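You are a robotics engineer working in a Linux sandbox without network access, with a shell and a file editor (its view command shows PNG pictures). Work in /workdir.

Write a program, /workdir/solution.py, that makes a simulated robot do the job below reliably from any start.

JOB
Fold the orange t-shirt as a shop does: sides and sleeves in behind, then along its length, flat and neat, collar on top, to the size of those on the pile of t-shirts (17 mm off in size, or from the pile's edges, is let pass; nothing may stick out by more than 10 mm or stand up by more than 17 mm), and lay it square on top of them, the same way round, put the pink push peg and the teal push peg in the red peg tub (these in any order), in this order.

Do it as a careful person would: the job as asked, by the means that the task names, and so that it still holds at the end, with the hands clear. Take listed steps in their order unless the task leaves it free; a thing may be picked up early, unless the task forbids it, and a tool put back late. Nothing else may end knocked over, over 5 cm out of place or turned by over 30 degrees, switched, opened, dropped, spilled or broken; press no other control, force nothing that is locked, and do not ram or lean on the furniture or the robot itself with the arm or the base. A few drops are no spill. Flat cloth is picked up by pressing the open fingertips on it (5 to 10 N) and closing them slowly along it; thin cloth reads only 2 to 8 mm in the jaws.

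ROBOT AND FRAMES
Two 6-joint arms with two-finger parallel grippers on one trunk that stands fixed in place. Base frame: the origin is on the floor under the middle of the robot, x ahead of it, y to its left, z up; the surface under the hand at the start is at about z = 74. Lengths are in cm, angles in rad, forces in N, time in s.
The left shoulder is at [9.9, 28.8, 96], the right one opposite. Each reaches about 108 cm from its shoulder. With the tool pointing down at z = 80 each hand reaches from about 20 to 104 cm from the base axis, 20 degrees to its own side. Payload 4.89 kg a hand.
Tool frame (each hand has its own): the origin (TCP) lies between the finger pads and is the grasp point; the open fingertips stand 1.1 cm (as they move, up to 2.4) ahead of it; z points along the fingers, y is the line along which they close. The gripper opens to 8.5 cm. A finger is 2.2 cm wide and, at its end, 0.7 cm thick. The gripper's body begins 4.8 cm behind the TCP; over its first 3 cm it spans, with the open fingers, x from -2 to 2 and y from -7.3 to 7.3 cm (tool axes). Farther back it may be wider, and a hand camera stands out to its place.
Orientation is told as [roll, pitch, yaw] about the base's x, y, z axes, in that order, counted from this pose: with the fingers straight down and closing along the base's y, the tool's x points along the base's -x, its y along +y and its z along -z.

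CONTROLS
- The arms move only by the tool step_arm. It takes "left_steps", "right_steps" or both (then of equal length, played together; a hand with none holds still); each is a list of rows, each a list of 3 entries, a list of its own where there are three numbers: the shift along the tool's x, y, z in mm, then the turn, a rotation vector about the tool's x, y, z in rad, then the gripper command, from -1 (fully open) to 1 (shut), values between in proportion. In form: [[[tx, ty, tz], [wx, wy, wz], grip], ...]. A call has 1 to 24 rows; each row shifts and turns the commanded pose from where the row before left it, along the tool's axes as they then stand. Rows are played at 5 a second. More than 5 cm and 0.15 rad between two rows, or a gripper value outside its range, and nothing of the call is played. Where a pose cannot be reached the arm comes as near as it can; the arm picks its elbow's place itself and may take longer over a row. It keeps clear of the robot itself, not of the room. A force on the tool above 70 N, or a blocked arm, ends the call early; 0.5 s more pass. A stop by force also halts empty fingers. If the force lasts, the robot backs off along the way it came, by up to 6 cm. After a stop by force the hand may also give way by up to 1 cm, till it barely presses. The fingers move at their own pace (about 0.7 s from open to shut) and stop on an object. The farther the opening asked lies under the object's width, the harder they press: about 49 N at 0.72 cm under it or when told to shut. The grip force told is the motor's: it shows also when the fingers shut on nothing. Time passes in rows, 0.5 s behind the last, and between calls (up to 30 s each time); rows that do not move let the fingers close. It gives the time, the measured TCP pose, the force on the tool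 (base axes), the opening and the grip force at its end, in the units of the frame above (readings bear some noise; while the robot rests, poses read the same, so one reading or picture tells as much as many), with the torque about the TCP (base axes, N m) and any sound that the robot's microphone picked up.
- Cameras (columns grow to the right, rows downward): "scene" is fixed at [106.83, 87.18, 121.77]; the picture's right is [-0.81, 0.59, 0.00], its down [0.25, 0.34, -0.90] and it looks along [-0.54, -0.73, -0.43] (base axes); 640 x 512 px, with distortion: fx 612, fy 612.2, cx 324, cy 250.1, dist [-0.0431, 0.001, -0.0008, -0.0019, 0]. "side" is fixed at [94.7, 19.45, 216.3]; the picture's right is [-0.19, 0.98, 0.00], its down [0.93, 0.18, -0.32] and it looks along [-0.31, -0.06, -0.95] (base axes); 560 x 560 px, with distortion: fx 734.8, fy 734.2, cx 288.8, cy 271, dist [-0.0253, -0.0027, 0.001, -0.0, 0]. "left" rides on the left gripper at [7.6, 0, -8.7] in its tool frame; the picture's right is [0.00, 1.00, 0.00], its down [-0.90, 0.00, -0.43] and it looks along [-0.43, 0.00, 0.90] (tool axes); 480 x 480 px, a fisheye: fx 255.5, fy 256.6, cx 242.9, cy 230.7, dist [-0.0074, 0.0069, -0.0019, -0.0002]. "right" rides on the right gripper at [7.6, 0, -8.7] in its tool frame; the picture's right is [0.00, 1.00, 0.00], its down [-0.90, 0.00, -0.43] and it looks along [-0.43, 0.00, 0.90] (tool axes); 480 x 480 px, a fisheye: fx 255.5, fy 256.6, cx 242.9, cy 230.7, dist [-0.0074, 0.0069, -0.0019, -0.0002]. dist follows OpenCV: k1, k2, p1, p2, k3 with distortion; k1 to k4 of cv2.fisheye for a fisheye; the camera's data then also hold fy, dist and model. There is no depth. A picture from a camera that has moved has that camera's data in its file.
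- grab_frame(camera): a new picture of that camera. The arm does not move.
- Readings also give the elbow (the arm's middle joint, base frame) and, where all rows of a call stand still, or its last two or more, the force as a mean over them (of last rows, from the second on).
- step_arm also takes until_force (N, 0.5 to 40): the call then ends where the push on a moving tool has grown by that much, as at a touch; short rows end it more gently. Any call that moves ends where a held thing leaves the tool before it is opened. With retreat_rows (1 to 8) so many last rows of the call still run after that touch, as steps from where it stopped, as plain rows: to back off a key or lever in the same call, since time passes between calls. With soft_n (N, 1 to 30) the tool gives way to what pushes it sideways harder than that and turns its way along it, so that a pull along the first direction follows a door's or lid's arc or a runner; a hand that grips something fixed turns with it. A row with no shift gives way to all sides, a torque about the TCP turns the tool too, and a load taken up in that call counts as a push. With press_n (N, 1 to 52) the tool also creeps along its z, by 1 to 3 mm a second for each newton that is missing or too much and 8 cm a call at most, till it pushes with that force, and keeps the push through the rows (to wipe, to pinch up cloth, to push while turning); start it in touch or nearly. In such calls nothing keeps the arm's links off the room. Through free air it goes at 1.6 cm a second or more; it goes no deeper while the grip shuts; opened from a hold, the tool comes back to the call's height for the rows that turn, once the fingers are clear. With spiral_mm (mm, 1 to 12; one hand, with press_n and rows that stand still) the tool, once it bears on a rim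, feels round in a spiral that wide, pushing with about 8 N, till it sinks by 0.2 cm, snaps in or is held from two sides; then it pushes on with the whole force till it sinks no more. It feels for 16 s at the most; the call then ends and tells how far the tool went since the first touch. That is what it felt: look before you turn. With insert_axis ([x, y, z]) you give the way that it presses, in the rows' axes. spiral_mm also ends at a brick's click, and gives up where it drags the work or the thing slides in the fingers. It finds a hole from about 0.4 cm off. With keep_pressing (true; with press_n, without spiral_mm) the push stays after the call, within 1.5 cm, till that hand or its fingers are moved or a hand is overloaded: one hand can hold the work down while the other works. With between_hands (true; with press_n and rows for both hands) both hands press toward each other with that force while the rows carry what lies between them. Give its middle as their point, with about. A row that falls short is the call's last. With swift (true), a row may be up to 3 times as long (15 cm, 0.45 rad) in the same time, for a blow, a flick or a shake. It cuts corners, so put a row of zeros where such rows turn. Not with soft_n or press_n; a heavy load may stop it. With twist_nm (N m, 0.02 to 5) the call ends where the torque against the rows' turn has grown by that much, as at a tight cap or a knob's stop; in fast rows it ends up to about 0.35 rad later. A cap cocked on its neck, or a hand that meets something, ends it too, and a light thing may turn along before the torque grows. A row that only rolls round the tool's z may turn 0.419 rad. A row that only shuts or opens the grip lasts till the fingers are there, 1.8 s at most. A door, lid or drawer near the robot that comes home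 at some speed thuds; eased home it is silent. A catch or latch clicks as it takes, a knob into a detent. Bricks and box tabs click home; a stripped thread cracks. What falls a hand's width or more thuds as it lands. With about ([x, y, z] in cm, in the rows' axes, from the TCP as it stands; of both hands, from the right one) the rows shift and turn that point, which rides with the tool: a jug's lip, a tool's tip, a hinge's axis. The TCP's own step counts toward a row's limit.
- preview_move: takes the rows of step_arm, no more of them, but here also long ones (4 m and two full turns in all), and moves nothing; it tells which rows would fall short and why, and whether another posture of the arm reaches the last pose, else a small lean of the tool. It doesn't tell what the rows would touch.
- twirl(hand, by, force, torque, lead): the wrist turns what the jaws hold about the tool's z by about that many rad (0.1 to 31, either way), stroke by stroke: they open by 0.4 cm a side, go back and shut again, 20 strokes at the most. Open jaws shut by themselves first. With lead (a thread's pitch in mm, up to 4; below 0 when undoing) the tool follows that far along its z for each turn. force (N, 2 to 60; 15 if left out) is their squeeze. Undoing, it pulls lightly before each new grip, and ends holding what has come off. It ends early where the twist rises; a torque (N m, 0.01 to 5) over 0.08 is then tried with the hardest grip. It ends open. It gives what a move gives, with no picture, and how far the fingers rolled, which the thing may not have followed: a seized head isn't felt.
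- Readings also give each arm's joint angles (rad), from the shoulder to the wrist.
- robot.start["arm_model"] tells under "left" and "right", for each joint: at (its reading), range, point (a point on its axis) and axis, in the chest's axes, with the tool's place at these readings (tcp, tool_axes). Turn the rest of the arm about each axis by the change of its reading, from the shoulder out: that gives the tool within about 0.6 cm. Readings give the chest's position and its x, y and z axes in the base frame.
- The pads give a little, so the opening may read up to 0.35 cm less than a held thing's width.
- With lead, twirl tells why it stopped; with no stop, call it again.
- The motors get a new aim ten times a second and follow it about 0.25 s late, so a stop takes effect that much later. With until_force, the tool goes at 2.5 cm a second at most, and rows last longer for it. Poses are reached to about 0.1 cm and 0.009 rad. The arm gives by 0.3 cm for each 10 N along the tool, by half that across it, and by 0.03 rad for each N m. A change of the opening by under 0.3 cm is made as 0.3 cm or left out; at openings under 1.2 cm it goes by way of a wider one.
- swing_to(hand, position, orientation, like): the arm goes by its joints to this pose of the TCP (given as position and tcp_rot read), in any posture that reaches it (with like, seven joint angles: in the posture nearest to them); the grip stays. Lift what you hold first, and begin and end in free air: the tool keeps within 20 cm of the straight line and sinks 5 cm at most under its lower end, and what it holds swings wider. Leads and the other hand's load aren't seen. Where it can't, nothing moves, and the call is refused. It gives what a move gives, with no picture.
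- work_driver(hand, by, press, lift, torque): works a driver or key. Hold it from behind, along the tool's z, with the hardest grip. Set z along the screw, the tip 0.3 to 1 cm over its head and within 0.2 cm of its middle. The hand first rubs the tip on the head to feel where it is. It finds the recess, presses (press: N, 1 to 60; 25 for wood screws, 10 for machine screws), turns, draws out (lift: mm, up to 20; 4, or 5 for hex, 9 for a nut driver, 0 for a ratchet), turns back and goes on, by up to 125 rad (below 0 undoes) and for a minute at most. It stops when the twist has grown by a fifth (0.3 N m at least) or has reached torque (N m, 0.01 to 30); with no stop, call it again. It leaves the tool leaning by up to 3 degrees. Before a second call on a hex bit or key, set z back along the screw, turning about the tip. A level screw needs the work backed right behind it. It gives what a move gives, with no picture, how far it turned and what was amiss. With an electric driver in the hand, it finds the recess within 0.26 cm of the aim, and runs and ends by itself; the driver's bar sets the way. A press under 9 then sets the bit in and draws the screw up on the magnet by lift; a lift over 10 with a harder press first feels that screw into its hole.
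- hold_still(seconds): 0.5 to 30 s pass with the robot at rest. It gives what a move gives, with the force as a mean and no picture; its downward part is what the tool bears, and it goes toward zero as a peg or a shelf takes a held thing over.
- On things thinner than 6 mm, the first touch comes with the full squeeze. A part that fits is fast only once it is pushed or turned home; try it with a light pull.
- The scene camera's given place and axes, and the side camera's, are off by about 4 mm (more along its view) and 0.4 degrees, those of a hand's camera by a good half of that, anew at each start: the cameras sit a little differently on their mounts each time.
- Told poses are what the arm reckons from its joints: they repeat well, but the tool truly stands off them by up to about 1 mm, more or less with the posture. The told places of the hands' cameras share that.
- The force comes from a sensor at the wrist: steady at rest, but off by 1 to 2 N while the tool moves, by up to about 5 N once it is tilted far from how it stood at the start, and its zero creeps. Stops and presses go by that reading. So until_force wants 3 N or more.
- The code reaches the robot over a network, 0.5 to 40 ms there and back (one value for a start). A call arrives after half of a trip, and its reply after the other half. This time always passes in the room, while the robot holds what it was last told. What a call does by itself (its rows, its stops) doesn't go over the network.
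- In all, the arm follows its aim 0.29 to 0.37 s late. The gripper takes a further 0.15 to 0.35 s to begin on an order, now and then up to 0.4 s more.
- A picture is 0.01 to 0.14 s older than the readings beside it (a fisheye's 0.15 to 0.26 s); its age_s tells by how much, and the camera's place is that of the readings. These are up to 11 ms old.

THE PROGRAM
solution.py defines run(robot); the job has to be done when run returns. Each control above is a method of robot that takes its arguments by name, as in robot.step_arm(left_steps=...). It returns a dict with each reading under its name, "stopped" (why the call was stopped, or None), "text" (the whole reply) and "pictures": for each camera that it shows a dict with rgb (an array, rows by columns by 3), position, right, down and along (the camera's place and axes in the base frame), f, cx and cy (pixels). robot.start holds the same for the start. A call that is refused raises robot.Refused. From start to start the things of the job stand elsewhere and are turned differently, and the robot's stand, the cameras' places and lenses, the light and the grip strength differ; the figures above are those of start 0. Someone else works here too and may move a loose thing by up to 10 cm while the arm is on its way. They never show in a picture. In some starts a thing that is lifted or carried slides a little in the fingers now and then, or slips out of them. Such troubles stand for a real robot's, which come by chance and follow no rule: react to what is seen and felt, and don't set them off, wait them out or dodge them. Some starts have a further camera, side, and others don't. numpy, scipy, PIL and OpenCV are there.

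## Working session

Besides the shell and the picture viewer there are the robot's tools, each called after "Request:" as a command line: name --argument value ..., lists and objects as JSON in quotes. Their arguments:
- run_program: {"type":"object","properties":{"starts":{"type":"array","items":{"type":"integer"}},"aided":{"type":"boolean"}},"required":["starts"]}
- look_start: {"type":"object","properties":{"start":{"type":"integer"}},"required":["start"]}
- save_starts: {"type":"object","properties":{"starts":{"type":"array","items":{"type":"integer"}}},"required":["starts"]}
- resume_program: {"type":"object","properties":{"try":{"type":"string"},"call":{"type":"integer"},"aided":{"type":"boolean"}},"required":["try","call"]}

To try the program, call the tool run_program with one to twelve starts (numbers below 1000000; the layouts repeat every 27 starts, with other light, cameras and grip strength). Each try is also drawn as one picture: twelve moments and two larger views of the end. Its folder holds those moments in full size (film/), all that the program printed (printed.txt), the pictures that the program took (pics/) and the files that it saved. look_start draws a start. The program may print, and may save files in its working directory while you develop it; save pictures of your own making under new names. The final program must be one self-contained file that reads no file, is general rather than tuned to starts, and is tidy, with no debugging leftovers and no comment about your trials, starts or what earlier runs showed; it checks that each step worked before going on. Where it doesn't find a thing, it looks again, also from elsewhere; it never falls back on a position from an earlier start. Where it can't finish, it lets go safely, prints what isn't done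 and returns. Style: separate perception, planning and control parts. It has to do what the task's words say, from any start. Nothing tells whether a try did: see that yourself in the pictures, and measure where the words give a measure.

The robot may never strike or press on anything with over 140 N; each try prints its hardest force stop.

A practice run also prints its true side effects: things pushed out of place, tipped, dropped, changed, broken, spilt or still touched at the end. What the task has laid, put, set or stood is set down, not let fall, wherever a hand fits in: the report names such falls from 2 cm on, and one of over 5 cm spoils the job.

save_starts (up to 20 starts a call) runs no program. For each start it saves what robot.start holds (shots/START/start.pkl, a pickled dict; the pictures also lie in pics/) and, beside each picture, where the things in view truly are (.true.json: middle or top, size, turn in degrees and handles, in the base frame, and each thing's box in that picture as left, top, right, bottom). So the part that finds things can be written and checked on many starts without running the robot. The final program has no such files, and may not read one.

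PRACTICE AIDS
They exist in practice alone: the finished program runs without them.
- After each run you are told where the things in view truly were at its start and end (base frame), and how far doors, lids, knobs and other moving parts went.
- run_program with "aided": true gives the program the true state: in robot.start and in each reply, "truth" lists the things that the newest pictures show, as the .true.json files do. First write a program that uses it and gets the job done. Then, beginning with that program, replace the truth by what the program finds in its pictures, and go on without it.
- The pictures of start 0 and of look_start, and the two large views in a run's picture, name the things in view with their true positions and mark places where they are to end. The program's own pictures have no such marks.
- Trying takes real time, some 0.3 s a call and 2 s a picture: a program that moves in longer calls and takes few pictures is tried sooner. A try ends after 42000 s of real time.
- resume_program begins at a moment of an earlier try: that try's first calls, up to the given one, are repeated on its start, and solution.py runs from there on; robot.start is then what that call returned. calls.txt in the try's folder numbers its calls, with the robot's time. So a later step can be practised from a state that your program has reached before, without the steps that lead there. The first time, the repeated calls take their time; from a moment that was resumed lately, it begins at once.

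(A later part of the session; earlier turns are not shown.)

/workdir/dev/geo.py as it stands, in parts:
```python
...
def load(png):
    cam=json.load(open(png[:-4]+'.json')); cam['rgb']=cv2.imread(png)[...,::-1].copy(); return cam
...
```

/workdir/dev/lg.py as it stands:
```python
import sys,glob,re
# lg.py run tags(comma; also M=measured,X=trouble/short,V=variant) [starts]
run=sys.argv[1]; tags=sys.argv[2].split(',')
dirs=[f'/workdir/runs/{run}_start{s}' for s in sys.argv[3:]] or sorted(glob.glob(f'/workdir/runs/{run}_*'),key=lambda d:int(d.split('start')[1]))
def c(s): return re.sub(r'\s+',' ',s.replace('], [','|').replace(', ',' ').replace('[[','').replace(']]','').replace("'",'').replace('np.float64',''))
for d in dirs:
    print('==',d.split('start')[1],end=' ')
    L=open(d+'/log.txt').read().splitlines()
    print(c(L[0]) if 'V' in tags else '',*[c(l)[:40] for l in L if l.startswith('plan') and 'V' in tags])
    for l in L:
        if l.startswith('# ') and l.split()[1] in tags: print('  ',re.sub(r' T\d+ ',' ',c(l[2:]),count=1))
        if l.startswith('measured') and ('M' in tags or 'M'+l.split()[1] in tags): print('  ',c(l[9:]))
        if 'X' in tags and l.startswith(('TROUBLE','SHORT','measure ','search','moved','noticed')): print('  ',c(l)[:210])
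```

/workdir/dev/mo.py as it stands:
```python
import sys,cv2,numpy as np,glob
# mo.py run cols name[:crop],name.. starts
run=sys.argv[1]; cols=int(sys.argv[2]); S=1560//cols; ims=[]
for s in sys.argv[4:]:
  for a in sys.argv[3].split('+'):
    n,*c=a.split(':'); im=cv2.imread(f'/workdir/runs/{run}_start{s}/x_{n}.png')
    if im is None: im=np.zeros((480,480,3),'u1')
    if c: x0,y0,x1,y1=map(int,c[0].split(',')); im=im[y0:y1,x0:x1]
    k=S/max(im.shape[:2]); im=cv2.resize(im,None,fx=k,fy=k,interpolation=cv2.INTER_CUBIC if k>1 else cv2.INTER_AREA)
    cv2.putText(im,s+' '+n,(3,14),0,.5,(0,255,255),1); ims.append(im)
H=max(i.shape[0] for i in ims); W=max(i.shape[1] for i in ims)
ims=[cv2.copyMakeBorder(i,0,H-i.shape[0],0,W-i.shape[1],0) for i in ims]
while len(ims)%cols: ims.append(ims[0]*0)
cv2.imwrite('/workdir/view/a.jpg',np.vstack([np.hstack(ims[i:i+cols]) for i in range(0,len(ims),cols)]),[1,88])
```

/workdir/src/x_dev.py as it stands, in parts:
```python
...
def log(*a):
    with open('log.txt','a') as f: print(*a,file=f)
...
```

View /workdir/view/a.jpg

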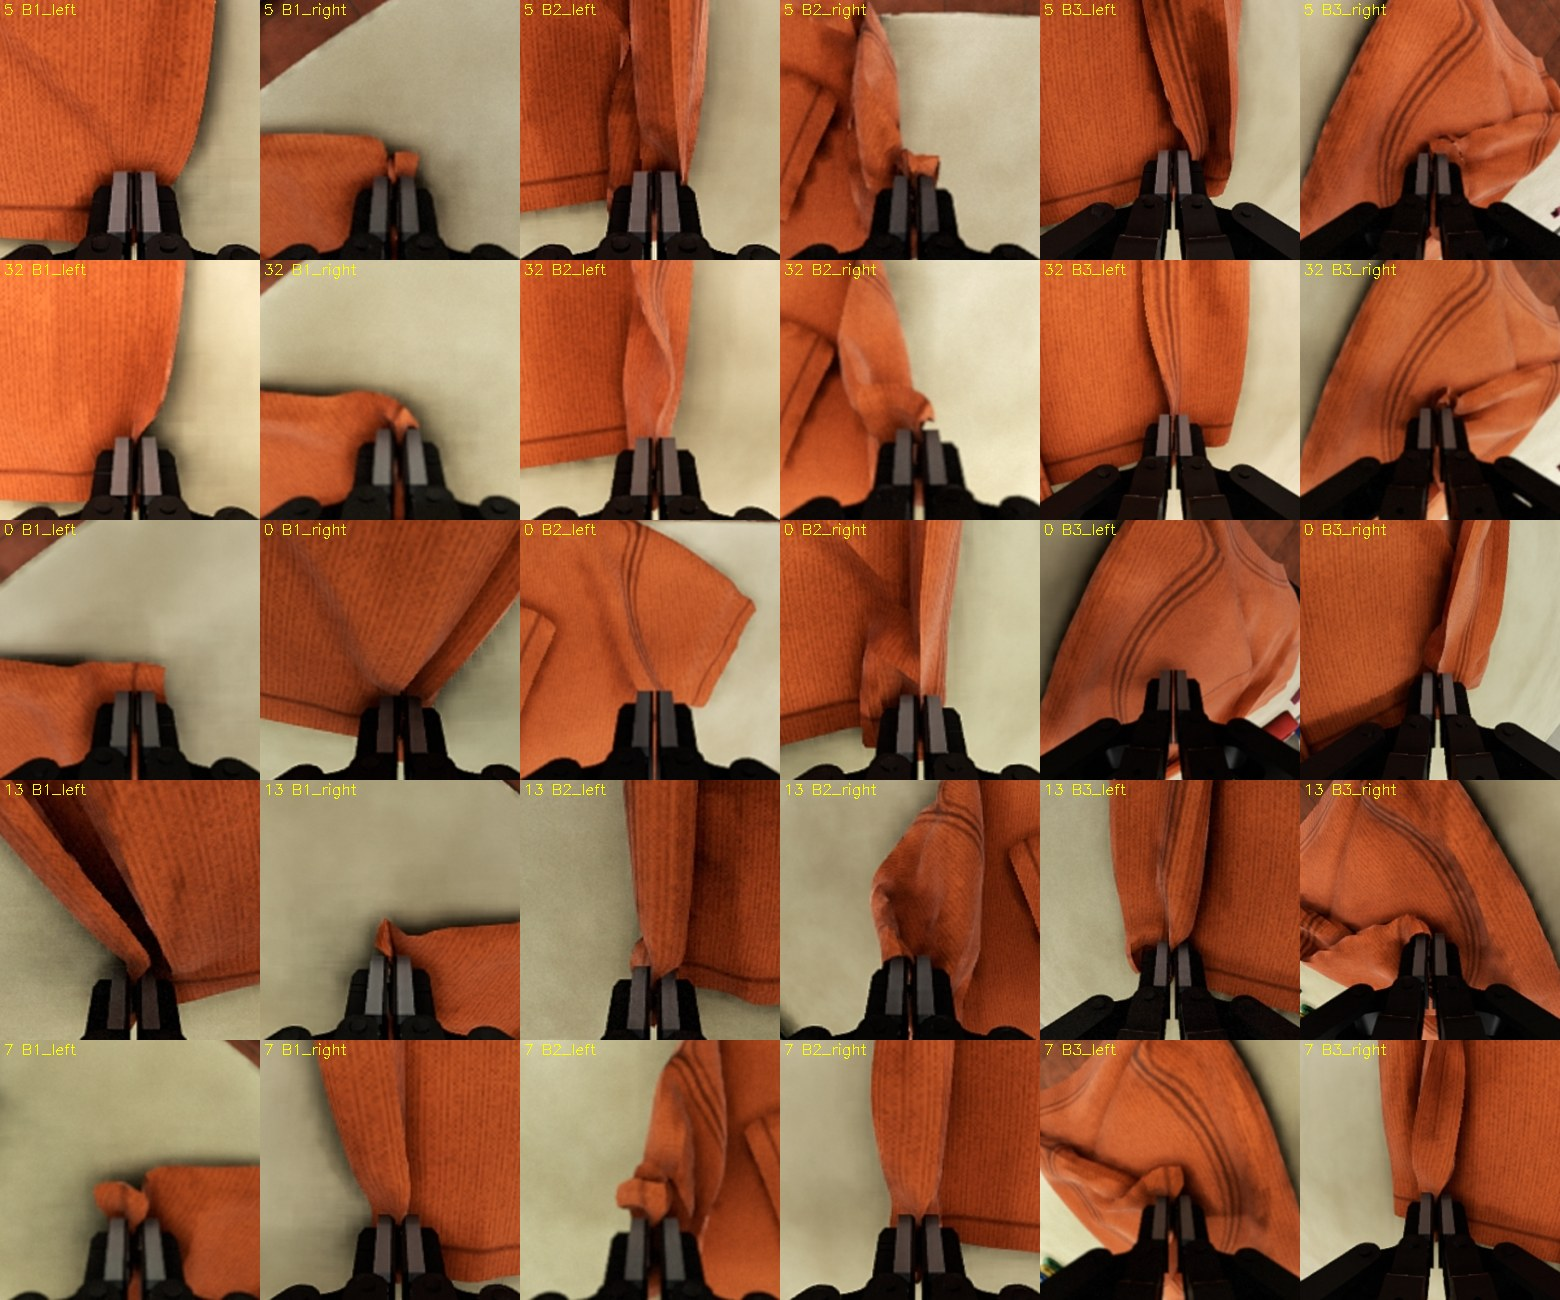

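```bash
cd /workdir; for s in 0 13 9; do echo == $s; sed -n '/^# A4/,/^\(measured B4\|TROUBLE\)/p' runs/016_start$s/log.txt | grep -v '^#' | tail -14 | cut -c1-330 | sed 's/, / /g'; done; ls runs/016_start13/ runs/016_start13/film | head -70 | tr '\n' ' '; ls runs/016_start13/pics | tail -8
```

```text
== 0
t=58.0  | l [53.31 25.92 77.05] [-0.002 -0.002 -0.565] F[-0.3 -0.1 0.3] w2.04 g0 | r [82.62 16.86 77.32] [-0.002 -0.302 0.284] F[0.0 -0.3 0.8] w1.97 g0
t=59.5  | l [53.3 25.91 76.66] [0.0 -0.003 -0.565] F[-1.6 -0.1 8.0] w2.04 g0 | r [82.83 16.88 76.84] [-0.002 -0.302 0.284] F[-1.1 -0.6 3.4] w1.97 g0
t=61.9  | l [53.27 24.99 76.66] [0.002 -0.003 -0.564] F[0.4 2.2 8.2] w0.20 g6 | r [82.91 16.0 76.85] [-0.002 -0.302 0.283] F[-0.2 2.2 8.0] w0.24 g16
t=63.3 stopped in row 3 (left hand): the held thing left the tool; the commanded pose is now the measured one | l [53.25 23.0 81.24] [0.056 0.026 -0.478] F[-0.1 0.4 -0.5] w0.07 g0 | r [82.91 15.01 77.71] [0.174 -0.14 -0.021] F[-0.6 0.4 -0.2] w0.24 g16
SHORT 0.6 3 ['clock: 63.3' "left joints allow a turn about the tool's z of: [2.618 -3.316]" "right joints allow a turn about the tool's z of: [2.443 -3.491]" 'stopped in row 3 (left hand): the held thing left the tool; the commanded pose is now the measured one']
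t=64.2  | l [53.34 22.95 81.56] [0.066 0.033 -0.478] F[-0.7 -0.3 -0.7] w0.07 g0 | r [82.97 15.09 78.24] [0.175 -0.14 -0.03] F[-0.6 -0.2 -0.5] w0.24 g15
t=66.1  | l [53.03 12.04 87.85] [0.415 0.0 -0.026] F[0.7 -0.2 -0.3] w0.07 g0 | r [83.29 11.52 80.25] [0.422 0.003 -0.023] F[-0.9 0.1 0.6] w0.24 g16
t=68.8  | l [52.76 -0.34 77.7] [0.503 -0.35 0.445] F[1.3 -0.8 -0.7] w0.07 g0 | r [83.24 7.16 77.14] [0.703 -0.003 -0.014] F[-0.9 0.7 1.7] w0.24 g16
t=71.2  | l [52.68 -5.66 85.74] [0.428 -0.297 0.458] F[0.8 -0.3 -1.1] w2.55 g0 | r [83.1 1.81 85.18] [0.694 0.002 -0.014] F[-1.2 0.1 0.8] w2.65 g0
t=73.5  | l [52.32 12.62 102.37] [0.0 0.002 0.007] F[0.3 -0.2 0.2] w8.53 g0 | r [73.29 -5.78 102.45] [0.005 0.0 -0.002] F[-0.3 0.0 -0.2] w8.53 g0
measure an edge of the shirt is not where it should be
t=75.2  | l [56.37 18.57 108.33] [0.0 0.003 -0.001] F[-1.1 -0.2 -0.3] w8.53 g0 | r [77.34 -11.84 108.38] [0.0 0.004 0.0] F[-0.5 0.5 -0.4] w8.53 g0
measure an edge of the shirt is not where it should be
TROUBLE an edge of the shirt is not where it should be
== 13
t=57.9  | l [83.35 -17.36 88.34] [-0.018 -0.377 -0.328] F[0.4 -0.4 0.6] w3.15 g0 | r [54.72 -26.57 87.89] [-0.004 -0.009 0.569] F[0.2 0.1 0.2] w3.19 g0
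t=59.2  | l [83.5 -17.4 77.29] [0.0 -0.323 -0.325] F[0.6 -0.2 0.9] w3.15 g0 | r [54.56 -26.64 77.01] [0.001 0.003 0.578] F[0.0 0.2 0.2] w3.19 g0
t=60.7  | l [83.78 -17.48 76.72] [0.005 -0.323 -0.326] F[-1.7 0.8 8.1] w3.19 g1 | r [54.57 -26.63 76.47] [0.003 0.002 0.58] F[-1.6 -0.9 9.1] w3.19 g1
t=63.9  | l [83.81 -15.95 76.81] [0.004 -0.333 -0.327] F[-1.0 -2.7 8.9] w0.21 g55 | r [54.56 -25.09 76.6] [0.005 0.004 0.58] F[0.9 -0.9 4.9] w0.15 g55
t=65.3  | l [83.75 -14.93 77.65] [-0.182 -0.171 0.012] F[0.3 0.1 -0.2] w0.21 g54 | r [54.65 -23.07 81.59] [-0.045 0.023 0.49] F[-0.1 -0.1 0.1] w0.15 g55
t=67.2  | l [84.08 -11.82 80.2] [-0.316 -0.023 0.003] F[-0.7 0.5 -1.0] w0.21 g55 | r [54.82 -11.69 88.45] [-0.3 -0.002 -0.005] F[-0.1 -0.2 -0.1] w0.15 g55
t=70.2  | l [84.21 -7.92 77.44] [-0.499 0.002 -0.005] F[-0.4 0.6 -1.2] w0.21 g55 | r [54.61 1.14 77.76] [-0.313 -0.272 -0.538] F[0.2 -0.1 0.4] w0.15 g55
t=72.7  | l [84.27 -2.4 85.35] [-0.501 0.0 -0.003] F[-1.3 1.2 -1.0] w2.60 g0 | r [54.55 6.4 85.87] [-0.241 -0.264 -0.55] F[0.2 0.1 -0.2] w2.56 g0
t=75.0  | l [74.38 5.87 102.41] [-0.001 0.002 0.0] F[0.1 0.3 -0.5] w8.47 g0 | r [53.34 -12.05 102.49] [-0.002 -0.007 -0.002] F[-0.2 0.4 0.2] w8.47 g0
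measure an edge of the shirt is not where it should be
t=76.8  | l [78.47 11.87 108.46] [-0.001 0.002 0.002] F[0.0 0.7 -0.8] w8.47 g0 | r [57.45 -18.05 108.31] [0.002 0.0 -0.002] F[-0.3 0.1 -0.1] w8.47 g0
measure an edge of the shirt is not where it should be
TROUBLE an edge of the shirt is not where it should be
== 9
t=85.2  | l [87.27 -18.8 88.29] [-0.01 -0.546 -0.494] F[0.2 -0.7 0.5] w2.60 g0 | r [58.85 -27.75 87.96] [0.005 -0.003 0.586] F[0.0 -0.2 -0.1] w2.64 g0
t=86.5  | l [87.37 -18.72 77.22] [0.002 -0.531 -0.499] F[0.5 -0.8 0.1] w2.60 g0 | r [58.86 -27.87 76.98] [0.0 -0.002 0.595] F[0.3 0.1 0.1] w2.64 g0
t=88.0  | l [87.9 -19.03 76.7] [0.004 -0.534 -0.501] F[-1.6 0.9 8.0] w2.60 g1 | r [58.86 -27.89 76.52] [0.002 -0.004 0.595] F[-0.8 -1.1 9.4] w2.67 g0
t=90.1  | l [87.96 -17.89 76.72] [0.005 -0.534 -0.503] F[-0.3 -3.8 9.9] w0.25 g45 | r [58.81 -26.64 76.59] [-0.004 -0.002 0.59] F[0.0 -1.7 6.2] w0.15 g48
t=91.6  | l [87.48 -16.59 78.03] [-0.283 -0.351 0.075] F[1.0 -1.2 0.3] w0.19 g45 | r [58.74 -24.69 81.36] [0.0 0.002 0.508] F[-0.2 0.2 -0.5] w0.15 g48
t=93.5  | l [87.58 -12.94 81.55] [-0.211 -0.279 0.058] F[0.3 -0.9 0.4] w0.19 g45 | r [58.5 -14.2 88.35] [0.004 0.005 0.026] F[0.1 -0.2 0.1] w0.15 g48
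t=96.5  | l [87.71 -8.53 77.86] [-0.122 -0.192 0.037] F[0.1 -0.8 1.1] w0.19 g45 | r [58.11 -1.75 77.76] [0.0 -0.065 -0.534] F[-0.1 -0.1 0.4] w0.15 g48
t=99.0  | l [87.56 -2.95 85.78] [-0.128 -0.185 0.037] F[0.2 0.1 0.0] w2.64 g0 | r [57.92 3.7 85.68] [0.0 -0.057 -0.539] F[0.0 -0.2 -0.2] w2.57 g0
t=101.0  | l [78.23 4.62 102.44] [-0.001 0.0 0.0] F[1.0 -0.8 -0.6] w8.49 g0 | r [57.2 -13.82 102.47] [0.002 -0.003 -0.002] F[0.0 -0.1 0.2] w8.49 g0
measured B4 [2.59 0.34] 1.8 w [15.57 17.04 18.51 21.46] skew 1.49 None
runs/016_start13/: calls.txt film film.png log.txt pics printed.txt solution.py x_A1_left.json x_A1_left.png x_A1_right.json x_A1_right.png x_A2_left.json x_A2_left.png x_A2_right.json x_A2_right.png x_A2_scene.json x_A2_scene.png x_A2_side.json x_A2_side.png x_A3_left.json x_A3_left.png x_A3_right.json x_A3_right.png x_A3_scene.json x_A3_scene.png x_A3_side.json x_A3_side.png x_A4_left.json x_A4_left.png x_A4_right.json x_A4_right.png x_A4_scene.json x_A4_scene.png x_A4_side.json x_A4_side.png x_B1_left.json x_B1_left.png x_B1_right.json x_B1_right.png x_B2_left.json x_B2_left.png x_B2_right.json x_B2_right.png x_B2_scene.json x_B2_scene.png x_B2_side.json x_B2_side.png x_B3_left.json x_B3_left.png x_B3_right.json x_B3_right.png x_B3_scene.json x_B3_scene.png x_B3_side.json x_B3_side.png  runs/016_start13/film: 00_0s.png 01_13s.png 02_27s.png 03_34s.png 04_37s.png 05_44s.png 06_52s.png 07_59s.png 08_65s.png 09_67s.png 10_77s.png 11_81s.png 063_right.json
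063_right.png
064_left.json
064_left.png
067_right.json
067_right.png
068_left.json
068_left.png
```

```bash
cd /workdir; python3 - <<'E'
import cv2,numpy as np,glob
r=[]
for s in (13,7):
    d=f'runs/016_start{s}/'
    P=sorted(glob.glob(d+'pics/*.png'))
    ims=[cv2.imread(d+'x_B3_scene.png')[130:430,150:450],*[cv2.imread(p) for p in P[-4:-2]],cv2.imread(sorted(glob.glob(d+'film/*'))[-1])]
    r.append(np.hstack([cv2.resize(i,(390,390)) for i in ims]))
d='runs/016_start9/'
r.append(np.hstack([cv2.resize(cv2.imread(d+f'x_{n}.png'),(390,390)) for n in ('B3_left','B3_right','B4_left','B4_right')]))
cv2.imwrite('view/a.jpg',np.vstack(r),[1,88])
E
```

```text
(no output)
```

View /workdir/view/a.jpg

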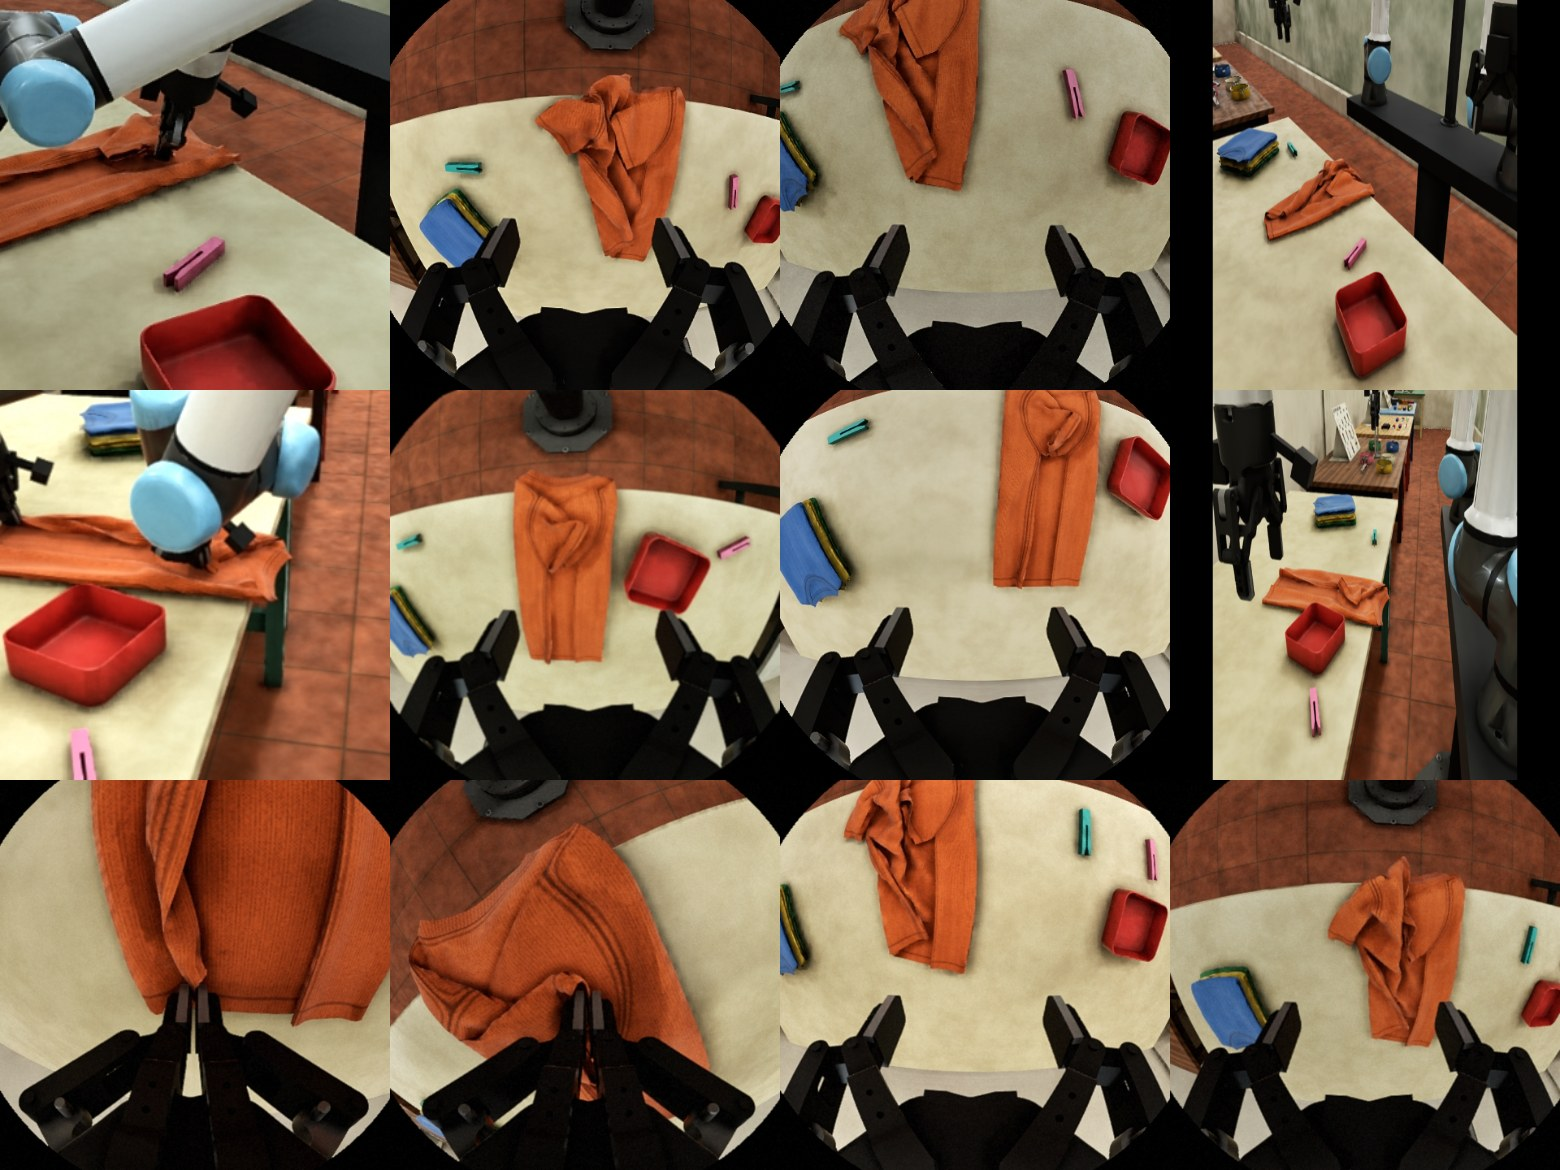

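```bash
cd /workdir; python3 dev/mo.py 016 4 T5_right:70,30,410,250+T6_right:70,30,410,250 5 32 1 2 20 59; grep -h -A0 -E 'g(1?[0-9]|2[0-9]) ' runs/016_start*/log.txt | grep -E 'w0\.[0-9]+ g(1?[0-9]|2[0-9])( |$)' | cut -c1-10 | wc -l;  for s in 5 32 59 0 20 13 7 17 24 2 9 1; do echo -n "$s: "; grep -B1 -E '^# (A1|B1|C1|T1)' runs/016_start$s/log.txt | grep -oE 'w[0-9.]+ g[0-9]+' | paste - - | tr '\t\n' ' |'; echo; done
```

```text
92
5: w0.48 g7 w0.44 g8|w0.16 g53 w0.20 g53|w0.33 g7 w0.56 g8|w0.64 g23 w0.64 g20|
32: w0.49 g6 w0.32 g47|w0.19 g47 w0.32 g47|w0.24 g46 w0.35 g5|w0.73 g16 w0.65 g22|
59: w0.44 g8 w0.44 g8|w0.20 g54 w0.41 g6|w0.36 g16 w0.24 g8|w0.56 g5 w0.36 g54|
0: w0.44 g11 w0.41 g10|w0.20 g6 w0.24 g16|
20: w0.40 g8 w0.32 g51|w0.16 g50 w0.16 g51|w0.20 g51 w0.16 g51|w0.68 g18 w0.32 g51|
13: w0.29 g55 w0.44 g10|w0.21 g55 w0.15 g55|
7: w0.44 g6 w0.48 g7|w0.44 g13 w0.20 g57|
17: w0.39 g10 w0.31 g53|w0.39 g8 w0.36 g9|
24: w0.40 g6 w0.49 g7|w0.17 g58 w0.20 g58|w0.23 g58 w0.23 g58|
2: w0.44 g9 w0.44 g8|w0.41 g8 w0.30 g58|w0.41 g58 w0.15 g58|w0.81 g23 w0.78 g9|
9: w0.40 g7 w0.43 g8|w0.25 g45 w0.15 g48|w0.19 g48 w0.25 g11|w0.43 g48 w0.15 g47|
1: w0.32 g45 w0.45 g8|w0.28 g6 w0.35 g9|w0.10 g4 w0.49 g5|w0.21 g45 w0.17 g44|w0.66 g20 w0.49 g45|
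```

View /workdir/view/a.jpg

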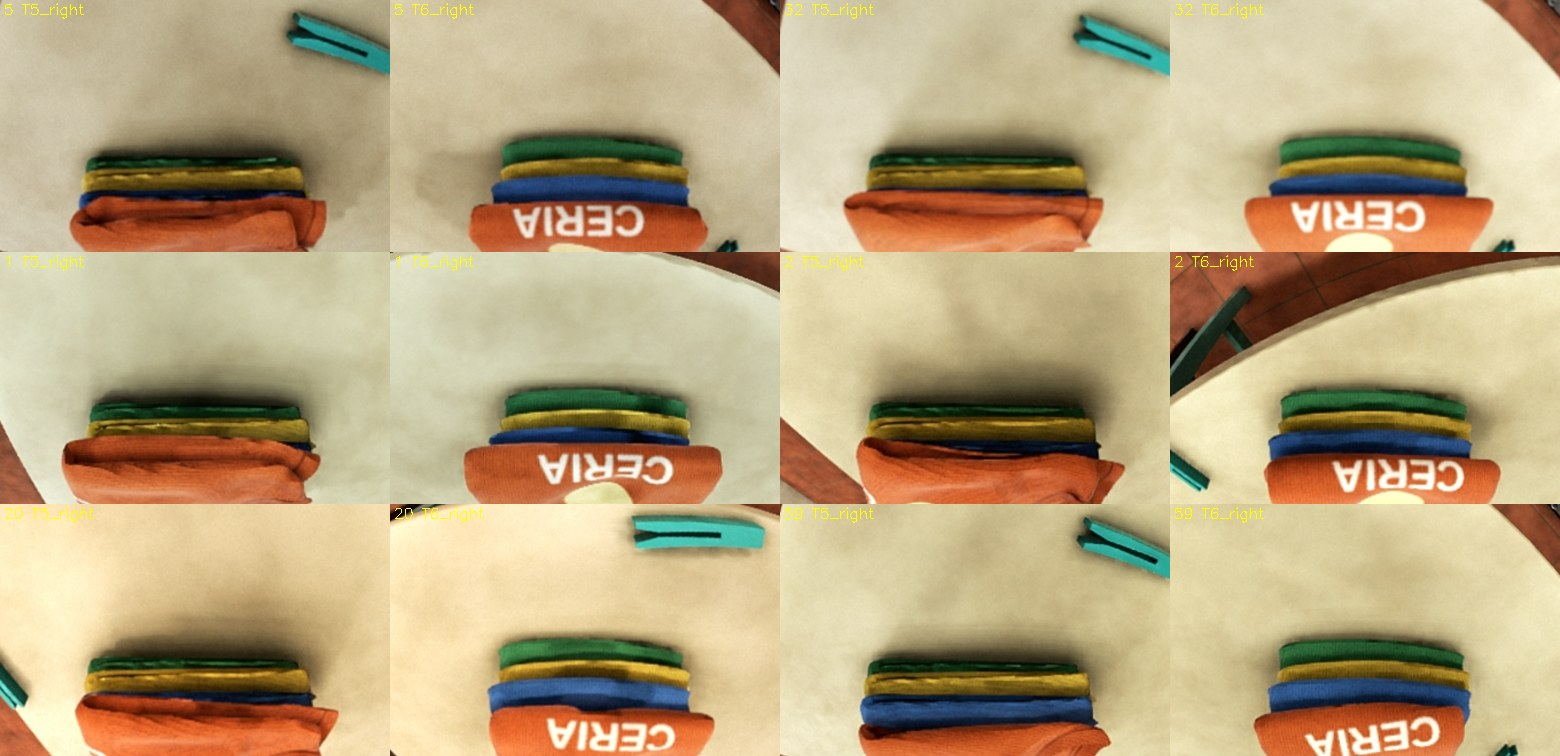

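```bash
cd /workdir; cat > dev/rd.py <<'E'
import sys,re
# rd.py run start from_tag to_tag
L=open(f'/workdir/runs/{sys.argv[1]}_start{sys.argv[2]}/log.txt').read().splitlines(); on=False
for l in L:
    if re.match(sys.argv[3],l): on=True; continue
    if on and re.match(sys.argv[4],l): break
    if on and l.startswith('t='): print(re.sub(r'(\.\d\d)\d',r'\1',l.replace(', ',' ')).replace('; the commanded pose is now the measured one',''))
    elif on: print(l[:60])
E
echo 17; python3 dev/rd.py 016 17 '# B4' TROUBLE; echo 1; python3 dev/rd.py 016 1 '# A4' '# B2' | head -16; echo 24; python3 dev/rd.py 016 24 '# B4' '# C3'
```

```text
17
t=107.1  | l [93.06 11.44 88.74] [0.01 -0.28 -1.52] F[0.4 -0.3 -0.7] w2.60 g0 | r [94.33 -4.16 88.91] [-0.04 -0.50 1.42] F[0.0 -0.9 -1.4] w2.65 g0
t=109.2  | l [93.14 11.33 77.92] [0.00 -0.27 -1.52] F[-0.1 -0.1 -1.0] w2.60 g0 | r [94.32 -4.08 78.04] [0.0 -0.48 1.42] F[0.0 -1.1 -1.2] w2.65 g0
t=110.6  | l [93.21 11.02 77.01] [0.00 -0.27 -1.52] F[-0.3 0.4 5.4] w2.65 g0 | r [94.35 -3.42 76.98] [0.0 -0.48 1.42] F[-0.1 -1.2 -0.7] w2.65 g0
t=113.2  | l [92.0 10.88 77.02] [0.00 -0.28 -1.52] F[1.5 -0.1 7.3] w0.23 g54 | r [93.24 -3.28 76.82] [-0.00 -0.48 1.42] F[0.7 -1.1 8.2] w0.00 g44
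t=115.2  | l [92.01 10.88 77.02] [0.00 -0.28 -1.52] F[1.2 -0.2 7.3] w0.23 g53 | r [93.73 -4.02 77.32] [0.00 -0.48 1.42] F[-0.1 -0.9 -0.8] w2.60 g0
t=116.7  | l [92.0 10.88 77.02] [0.00 -0.28 -1.52] F[1.3 0.0 6.8] w0.23 g54 | r [93.85 -3.61 76.76] [0.00 -0.48 1.42] F[-0.3 -3.7 8.4] w2.60 g1
t=118.7  | l [91.99 10.88 77.02] [0.00 -0.28 -1.52] F[1.4 0.0 6.9] w0.23 g54 | r [92.71 -3.61 76.72] [-0.00 -0.48 1.41] F[3.7 -1.2 9.3] w0.00 g44
t=119.9  | l [92.0 10.88 77.02] [0.00 -0.28 -1.52] F[0.6 0.0 8.0] w0.23 g54 | r [93.04 -4.09 77.31] [0.00 -0.47 1.41] F[0.1 -0.6 -1.2] w2.60 g0
t=121.3  | l [91.99 10.88 77.02] [0.00 -0.28 -1.52] F[1.6 0.0 7.1] w0.23 g54 | r [93.13 -3.62 76.77] [0.00 -0.47 1.41] F[-1.0 -3.6 9.3] w2.60 g2
t=123.3  | l [91.99 10.88 77.02] [0.00 -0.28 -1.52] F[1.9 0.0 6.8] w0.23 g53 | r [91.96 -3.62 76.72] [-0.00 -0.48 1.42] F[2.9 -1.2 11.3] w0.00 g43
t=125.1  | l [92.0 10.88 77.02] [0.00 -0.28 -1.52] F[1.1 0.1 7.3] w0.23 g54 | r [92.41 -4.16 77.18] [0.00 -0.47 1.42] F[-0.2 -0.7 -0.7] w2.60 g0
1
t=56.5  | l [92.36 -15.2 88.12] [0.01 -0.67 -0.59] F[-0.6 2.0 0.6] w2.03 g0 | r [63.86 -24.51 87.94] [0.00 0.0 0.59] F[0.1 -0.4 0.3] w2.03 g0
t=57.9  | l [92.3 -15.23 77.17] [-0.00 -0.67 -0.58] F[-0.1 1.8 1.1] w2.03 g0 | r [63.91 -24.6 77.02] [-0.00 -0.00 0.59] F[0.2 -0.2 0.5] w2.03 g0
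t=59.3  | l [92.47 -15.4 76.92] [-0.00 -0.67 -0.58] F[-0.7 2.0 2.4] w2.03 g0 | r [63.92 -24.59 76.6] [-0.00 -0.00 0.59] F[-1.9 -0.5 8.0] w2.03 g0
t=61.0  | l [92.68 -14.68 76.85] [-0.00 -0.68 -0.58] F[-1.7 0.0 8.6] w0.28 g6 | r [63.94 -23.66 76.62] [-0.00 -0.00 0.59] F[-0.5 -1.4 6.7] w0.35 g9
# B1 T1344 own [[-0.1, -2.1, 1.4], [0.7, 15.4, 0.1], [33.4, 
t=62.7  | l [92.54 -13.43 78.09] [-0.38 -0.46 0.08] F[0.2 1.1 0.4] w0.07 g45 | r [63.8 -21.53 81.68] [-0.04 0.03 0.51] F[0.1 -0.3 -0.7] w0.32 g8
t=64.6  | l [92.85 -9.61 81.16] [-0.49 -0.28 0.07] F[0.2 1.5 0.0] w0.03 g45 | r [63.97 -9.82 88.82] [-0.29 0.0 -0.00] F[0.6 -0.5 -1.4] w0.32 g8
t=67.7  | l [92.72 -14.64 76.92] [-0.00 -0.68 -0.58] F[-0.4 2.1 2.7] w0.00 g36 | r [63.93 -23.75 76.79] [-0.00 -0.01 0.59] F[-1.2 1.2 3.6] w0.32 g7
t=68.9  | l [92.72 -14.63 76.92] [-0.00 -0.68 -0.58] F[-0.3 1.5 1.3] w3.01 g0 | r [63.95 -23.76 76.74] [-0.00 -0.01 0.59] F[0.0 0.3 2.2] w3.01 g0
t=70.4  | l [92.74 -14.65 89.52] [-0.00 -0.68 -0.58] F[0.7 1.1 0.4] w3.01 g0 | r [63.89 -23.71 89.36] [-0.00 -0.00 0.59] F[0.4 0.0 -0.6] w3.01 g0
t=72.7  | l [83.86 7.72 102.52] [-0.01 -0.02 0.0] F[0.0 0.1 0.4] w8.50 g0 | r [62.96 -10.28 102.42] [-0.00 -0.00 0.0] F[-0.5 -0.4 -0.2] w8.47 g0
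measured A4 [-0.66  0.12] 0.4 hem 15.1 cuff [30.21 21.92] 14
t=75.4  | l [93.11 -14.72 88.06] [-0.00 -0.69 -0.57] F[-0.5 2.1 0.9] w1.99 g0 | r [64.24 -22.79 87.97] [0.0 0.00 0.24] F[-0.1 0.3 0.3] w1.96 g0
t=76.7  | l [93.22 -14.62 77.22] [0.00 -0.70 -0.57] F[0.3 1.3 0.8] w1.99 g0 | r [64.19 -22.83 77.03] [0.00 -0.00 0.23] F[0.2 0.0 0.6] w1.96 g0
t=78.1  | l [93.47 -14.73 76.89] [0.00 -0.70 -0.57] F[-0.8 1.5 4.4] w1.99 g0 | r [64.2 -22.85 76.67] [0.00 -0.00 0.23] F[-1.3 -0.4 6.1] w1.96 g0
t=79.8  | l [93.65 -14.0 76.86] [0.00 -0.70 -0.58] F[-2.2 1.0 7.4] w0.10 g4 | r [64.2 -21.93 76.68] [0.00 -0.00 0.23] F[-0.5 -2.2 7.0] w0.49 g5
24
t=80.6  | l [90.59 3.16 88.89] [0.04 -0.30 -1.59] F[-1.2 -1.3 -0.2] w2.15 g0 | r [90.52 -13.52 88.94] [0.0 -0.27 1.55] F[0.1 0.1 -0.1] w2.24 g0
t=82.0  | l [90.73 3.12 77.78] [0.0 -0.27 -1.58] F[-0.5 -1.3 0.1] w2.15 g0 | r [90.56 -13.67 77.84] [0.00 -0.27 1.55] F[0.1 0.1 0.5] w2.24 g0
t=83.4  | l [90.74 2.81 76.93] [0.0 -0.27 -1.58] F[-0.9 -0.3 4.1] w2.15 g1 | r [90.56 -13.32 76.94] [0.0 -0.27 1.55] F[-0.1 -0.5 1.3] w2.24 g0
t=85.7  | l [89.72 2.79 76.97] [0.00 -0.27 -1.59] F[0.7 -0.3 7.2] w0.23 g58 | r [89.49 -13.25 76.86] [-0.00 -0.27 1.55] F[1.0 -0.7 5.3] w0.23 g58
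# C1 T2059 own [[0.3, -2.1, 1.8], [0.5, 4.5, 0.8], [32.6, -5
t=86.7  | l [88.4 3.09 81.44] [0.07 -0.27 -1.60] F[-0.6 -1.6 -0.3] w0.23 g57 | r [88.23 -13.64 81.6] [-0.08 -0.28 1.57] F[1.0 0.7 -0.3] w0.20 g57
t=89.2  | l [70.18 3.54 93.11] [0.43 -0.26 -1.70] F[0.2 -1.8 -0.8] w0.23 g57 | r [69.93 -13.33 93.09] [-0.44 -0.25 1.67] F[1.6 0.7 0.1] w0.20 g58
# C2 T2157 own [[21.0, -2.9, 17.8], [19.8, 4.5, 17.4], [32.7
t=92.8  | l [51.32 3.75 77.98] [0.67 -0.21 -1.76] F[0.6 -1.4 1.3] w0.23 g58 | r [51.02 -13.17 78.04] [-0.67 -0.21 1.73] F[1.9 0.4 0.9] w0.20 g58
```

```bash
cd /workdir; python3 dev/lg.py 016 C1,C3,C4,MC4,T1,T2,T3 32 1 2 20 24 | cut -c1-190
```

```text
== 32 
   C1 own 1.6 -5.8 1.5|0.7 2.6 1.8|34.4 -6.9 0.8|32.8 4.0 1.7 cor 1.5 8.2 0.9|1.4 -9.7 0.5|41.6 -9.5 0.1|42.1 7.7 1.1 neck [42.1 -0.9 -1.1] mid [22.7 -0.8 0.6] top 2.7 0.53
   C3 own 39.5 -6.0 3.2|40.7 2.8 2.1|34.4 -6.9 0.6|32.9 4.1 1.0 cor 22.3 8.9 1.8|22.0 -10.5 0.8|41.7 -9.5 0.2|41.9 7.8 1.2 neck [42.2 -0.8 -0.9] mid [31.2 -0.8 1.2] top 3.5 0.27
   C4 [21.28 -0.76] -0.7 w [20.17 19.54 18.91 17.66] skew -0.07 (edge (41.06) -0.001)
   C4 own 42.0 -6.7 -0.4|41.2 3.0 0.8|34.4 -6.9 0.6|32.8 4.1 1.1 cor 22.3 8.9 1.8|22.0 -10.5 0.8|42.0 -10.3 1.9|40.9 9.1 2.2 neck [41.9 -0.8 -1.3] mid [31.3 -0.8 1.1] top 3.5 0.27
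   T1 own 41.9 -6.2 2.1|41.2 3.5 1.0|34.8 -6.9 0.6|33.2 4.1 1.0 cor 22.1 8.2 0.9|22.4 -10.5 1.1|41.4 -10.1 3.3|41.0 8.8 2.9 neck [42.4 -0.7 0.9] mid [31.7 -0.8 1.2] top 3.9 0.27
   T2 own -15.2 5.2 30.6|-15.4 -4.3 28.8|-13.7 5.7 21.9|-13.2 -5.0 20.4 cor -9.9 -10.2 12.9|-9.2 9.5 12.6|-14.3 9.4 30.8|-14.2 -10.0 30.5 neck [-16.3 -0.4 29.6] mid [-12.7 -0.2 19.9] top 31.
   T3 own 4.4 5.2 10.5|4.9 -4.0 9.5|0.7 5.6 7.6|-1.0 -4.9 7.7 cor 5.7 -9.9 9.5|5.5 9.8 7.7|-10.7 9.6 7.3|-10.4 -9.8 7.1 neck [3.9 -0.3 10.1] mid [-1.7 -0.1 7.5] top 11.6 0.25
== 1 
   C1 own -0.4 -2.7 1.5|0.3 5.8 1.4|33.6 -1.9 2.0|34.1 5.5 0.5 cor 0.2 9.7 0.3|0.5 -8.9 0.7|41.5 -8.3 0.5|41.5 9.5 0.3 neck [41.7 0.5 -1.0] mid [22.3 0.6 0.7] top 3.2 0.54
   C3 own 40.4 -4.7 2.3|40.4 6.7 1.6|33.4 -2.4 1.3|33.9 5.5 0.5 cor 21.5 9.8 2.1|22.1 -9.8 2.2|41.6 -8.2 0.5|41.1 9.7 0.3 neck [41.8 0.7 -0.8] mid [30.9 0.3 1.2] top 4.2 0.29
   C4 [21.13 0.08] 0.9 w [20.21 21.19 22.17 24.13] skew -0.04 (edge (55.81) -0.001)
   C4 own 40.8 -4.9 1.9|40.9 6.5 0.5|33.3 -2.4 1.3|33.9 5.5 0.5 cor 21.5 9.8 2.0|22.0 -9.7 2.1|41.2 -9.4 2.0|41.2 10.6 2.4 neck [41.7 0.6 -0.9] mid [30.9 0.3 1.2] top 4.1 0.29
   T1 own 40.6 -4.7 1.7|40.7 6.4 1.2|33.6 -2.3 1.2|34.1 5.4 0.5 cor 21.8 9.8 2.2|22.4 -9.8 2.3|41.2 -9.3 2.3|40.9 10.6 2.1 neck [41.9 0.7 0.6] mid [31.2 0.3 1.2] top 4.2 0.29
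   T2 own -13.8 5.0 29.3|-14.3 -5.8 29.2|-12.5 3.4 19.9|-13.8 -4.9 20.6 cor -9.4 -9.5 11.3|-11.1 10.2 12.5|-15.4 9.0 16.4|-14.0 -10.0 30.0 neck [-15.9 -0.1 29.5] mid [-13.2 0.0 19.1] top 31.
   T3 own 5.4 5.2 10.0|5.7 -5.8 9.5|-1.0 3.5 7.4|-0.6 -4.9 7.4 cor 6.0 -10.2 6.7|5.6 10.3 6.8|-10.5 10.4 6.8|-11.0 -9.4 8.0 neck [4.9 -0.2 10.4] mid [-2.1 0.1 7.5] top 11.7 0.26
== 2 
   C1 own 2.1 -1.5 1.7|1.0 3.6 1.1|33.0 -3.1 1.5|34.3 7.2 0.8 cor 2.1 8.6 1.0|2.8 -8.2 0.1|42.0 -7.7 -0.2|42.1 9.8 0.0 neck [41.8 1.0 -1.7] mid [23.0 1.0 0.6] top 2.3 0.49
   C3 own 39.4 -0.7 4.0|39.6 5.6 3.6|33.0 -3.2 1.2|34.3 7.2 0.6 cor 22.4 9.9 1.6|22.5 -7.8 1.5|42.0 -7.8 0.4|42.0 9.9 0.0 neck [42.1 1.0 -1.3] mid [31.6 1.3 1.2] top 4.3 0.26
   C4 [21.87 1.4 ] 0.5 w [18.31 18.52 18.72 19.13] skew 0.05 (edge (40.83) 0.005)
   C4 own 42.6 -0.7 -1.2|42.0 5.3 -0.3|33.0 -3.2 1.2|34.3 7.2 0.6 cor 22.3 9.9 1.6|22.5 -7.8 1.4|42.0 -7.7 -0.1|41.8 10.1 0.4 neck [41.9 1.0 -1.6] mid [31.7 1.3 1.1] top 4.3 0.26
   T1 own 43.5 -1.6 2.1|42.6 5.2 1.8|34.5 -3.5 1.1|35.2 6.8 0.5 cor 23.3 9.1 1.7|24.3 -8.6 1.7|42.5 -6.5 4.2|41.3 9.8 2.5 neck [42.9 0.8 1.1] mid [32.9 0.9 1.3] top 4.9 0.25
   T2 own -16.2 3.6 30.7|-15.6 -3.0 29.2|-13.5 4.9 21.8|-13.5 -5.2 22.8 cor -11.7 10.5 13.8|-15.0 9.9 18.0|-14.3 -8.6 26.3|-9.9 -7.5 14.4 neck [-16.1 1.0 29.1] mid [-13.3 0.7 20.6] top 32.2 
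   T3 own 3.3 3.3 11.5|5.2 -2.8 10.1|0.3 4.8 7.6|1.2 -5.1 7.6 cor 5.6 9.6 8.7|-8.1 10.9 7.3|-10.4 -7.2 8.0|5.6 -9.0 7.6 neck [3.9 0.6 10.2] mid [-1.0 0.6 7.7] top 12.4 0.22
== 20 
   C1 own 0.6 -2.9 1.8|2.2 6.4 0.8|32.7 0.3 3.1|33.8 7.2 0.6 cor 1.2 8.6 0.6|1.5 -8.8 0.1|41.5 -7.6 0.7|42.1 7.9 0.8 neck [41.6 0.7 -1.4] mid [22.5 0.5 0.7] top 4.8 0.5
   C3 own 36.2 -4.3 7.3|37.6 6.1 5.6|32.7 0.3 2.6|33.8 7.2 0.6 cor 21.7 -8.3 0.9|41.5 -7.7 0.6|42.5 7.4 -0.1|21.5 9.3 1.3 neck [41.6 0.7 -1.3] mid [30.9 0.4 1.6] top 7.3 0.25
   C4 [21.13 0.63] -1.9 w [19.01 18.4 17.79 16.56] skew -0.23 (edge (45.69) -0.001)
   C4 own 41.9 -3.1 2.2|41.5 5.7 2.8|32.8 0.2 2.6|33.8 7.2 0.5 cor 21.6 -8.3 0.9|41.5 -7.8 0.5|42.1 7.9 0.8|21.5 9.3 1.3 neck [41.5 0.7 -1.3] mid [31.1 0.4 1.4] top 5.5 0.25
   T1 own 43.1 -3.2 1.7|41.0 7.7 1.3|34.0 -0.3 2.6|34.7 6.7 0.5 cor 22.2 8.2 1.5|23.1 -9.3 1.0|41.8 -9.2 2.8|43.4 6.3 0.7 neck [43.0 0.6 0.8] mid [32.2 -0.1 1.3] top 5.2 0.26
   T2 own -14.2 2.8 31.7|-13.7 -7.6 29.8|-11.1 1.0 21.5|-13.8 -6.3 22.6 cor -9.0 -7.8 25.9|-11.9 9.7 13.9|-15.5 9.4 14.4|-16.0 -6.4 30.7 neck [-15.9 -0.6 30.7] mid [-13.0 0.6 20.3] top 32.5 
   T3 own 7.9 3.5 10.8|7.1 -7.7 8.1|0.2 0.3 6.8|1.2 -6.4 8.3 cor 7.2 9.5 7.1|-8.6 10.2 7.6|-9.5 -7.5 7.4|7.5 -9.5 6.3 neck [6.3 -0.8 10.1] mid [-0.7 0.6 7.8] top 11.2 0.23
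== 24 
   C1 own 0.3 -2.1 1.8|0.5 4.5 0.8|32.6 -5.0 1.4|34.4 4.9 0.6 cor 0.6 9.0 0.1|0.6 -8.7 0.1|40.6 -8.5 0.4|42.2 8.4 0.3 neck [41.6 0.6 -1.3] mid [22.3 0.2 0.7] top 2.6 0.53
   C3 own 40.3 -4.0 1.0|39.2 4.7 2.9|32.8 -4.9 0.9|34.4 4.9 0.5 cor 20.8 9.3 1.7|22.1 -8.9 1.5|40.7 -8.6 0.3|42.1 8.5 0.3 neck [41.8 0.6 -1.1] mid [30.5 -0.0 1.2] top 4.3 0.28
```

```bash
cd /workdir; python3 - <<'E'
import json
t=json.load(open('runs/016_start32/x_T4_right.json'))['truth']
for x in (t['things'] if isinstance(t,dict) else t): print({k:v for k,v in x.items() if k not in('box','boxes')})
E
ls runs/016_start32/pics | tr '\n' ' ' | cut -c1-1500; grep -n located runs/016_start32/log.txt | head -3; grep -n grab runs/016_start32/calls.txt | sed -n 40,62p | cut -c1-70
```

```text
{'name': 'orange t-shirt', 'centre': [64.3, -41.2, 81.3], 'corners': [[78.9, -43.2, 80.7], [69.3, -27.2, 80.6], [51.2, -37.5, 81.2], [61.5, -54.1, 81.1]], 'top_z': 83.3, 'own_corners': [[71.6, -31.2, 81.6], [74.6, -39.7, 81.8], [63.1, -35.3, 81.7], [67.0, -45.0, 81.8]], 'lies_open': 0.29, 'neck': [73.1, -36.1, 81.1]}
{'name': 'pink push peg', 'centre': [56.0, 49.1, 74.8], 'size': [9.0, 2.0, 1.7], 'yaw': -80.0, 'tilt': 0, 'foot_top_z': [74.0, 75.7]}
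{'name': 'red peg tub', 'top': [77.9, 42.5, 74.4], 'size': [12.8, 11.8], 'yaw': -104.0}
{'name': 'teal push peg', 'centre': [64.8, -17.4, 74.8], 'size': [9.0, 2.0, 1.7], 'yaw': -157.0, 'tilt': 0, 'foot_top_z': [74.0, 75.7]}
{'name': 'folded blue t-shirt', 'centre': [65.6, -40.3, 79.2], 'size': [18.9, 22.9, 2.1], 'yaw': -60.0, 'tilt': 0, 'foot_top_z': [78.2, 80.2]}
{'name': 'folded yellow t-shirt', 'centre': [65.8, -40.1, 77.1], 'size': [18.9, 22.9, 2.1], 'yaw': -59.0, 'tilt': 0, 'foot_top_z': [75.8, 78.3]}
{'name': 'folded green t-shirt', 'centre': [65.6, -40.9, 75.0], 'size': [18.9, 22.9, 2.1], 'yaw': -62.0, 'tilt': 0, 'foot_top_z': [73.8, 76.2]}
{'name': 'red peg tub', 'centre': [77.9, 42.5, 76.5], 'size': [14.0, 13.0, 5.0], 'yaw': -104.0, 'tilt': 0, 'foot_top_z': [74.0, 79.0]}
000_left.json 000_left.png 000_right.json 000_right.png 000_scene.json 000_scene.png 000_side.json 000_side.png 002_left.json 002_left.png 003_right.json 003_right.png 006_left.json 006_left.png 007_right.json 007_right.png 011_left.json 011_left.png 012_right.json 012_right.png 017_left.json 017_left.png 018_right.json 018_right.png 023_left.json 023_left.png 024_right.json 024_right.png 025_scene.json 025_scene.png 026_side.json 026_side.png 030_left.json 030_left.png 031_right.json 031_right.png 032_scene.json 032_scene.png 033_side.json 033_side.png 038_right.json 038_right.png 039_left.json 039_left.png 040_scene.json 040_scene.png 041_side.json 041_side.png 047_left.json 047_left.png 048_right.json 048_right.png 052_left.json 052_left.png 053_right.json 053_right.png 054_scene.json 054_scene.png 055_side.json 055_side.png 057_left.json 057_left.png 058_right.json 058_right.png 059_scene.json 059_scene.png 060_side.json 060_side.png 063_right.json 063_right.png 064_left.json 064_left.png 065_scene.json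 065_scene.png 066_side.json 066_side.png 072_left.json 072_left.png 073_right.json 073_right.png 077_left.json 077_left.png 078_right.json 078_right.png 079_scene.json 079_scene.png 080_side.json 080_side.png 082_left.json 082_left.png 083_right.json 083_right.png 084_scene.json 084_scene.png 085_side.json 085_side.png 089_right.json 089_right.png 091_right.json 091_right.png 093_left.json 093_left.png 095_scene.json 095_scene.png 096_side.json 096_side.png 100_left.json 1
49:located pile [ 65.49 -40.36] 30.7 ([65.6, -40.3, 79.2], 30.0)
51:located pile [ 65.45 -40.33] 30.6 ([65.6, -40.3, 79.2], 30.0)
76:located tub [77.92 42.47] 76.5 ([77.9, 42.5, 76.5], -104.0)
70:70 82.9 s grab_frame
72:72 86.4 s grab_frame
73:73 86.5 s grab_frame
74:74 86.5 s grab_frame
75:75 86.6 s grab_frame
78:78 92.8 s grab_frame
80:80 94.0 s grab_frame
82:82 97.8 s grab_frame
83:83 97.9 s grab_frame
84:84 98.0 s grab_frame
87:87 104.0 s grab_frame
88:88 104.0 s grab_frame
89:89 104.1 s grab_frame
90:90 104.1 s grab_frame
92:92 107.5 s grab_frame
93:93 107.5 s grab_frame
94:94 107.6 s grab_frame
95:95 107.6 s grab_frame
99:99 116.7 s grab_frame
100:100 116.8 s grab_frame
101:101 116.8 s grab_frame
102:102 116.9 s grab_frame
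104:104 121.2 s grab_frame
```

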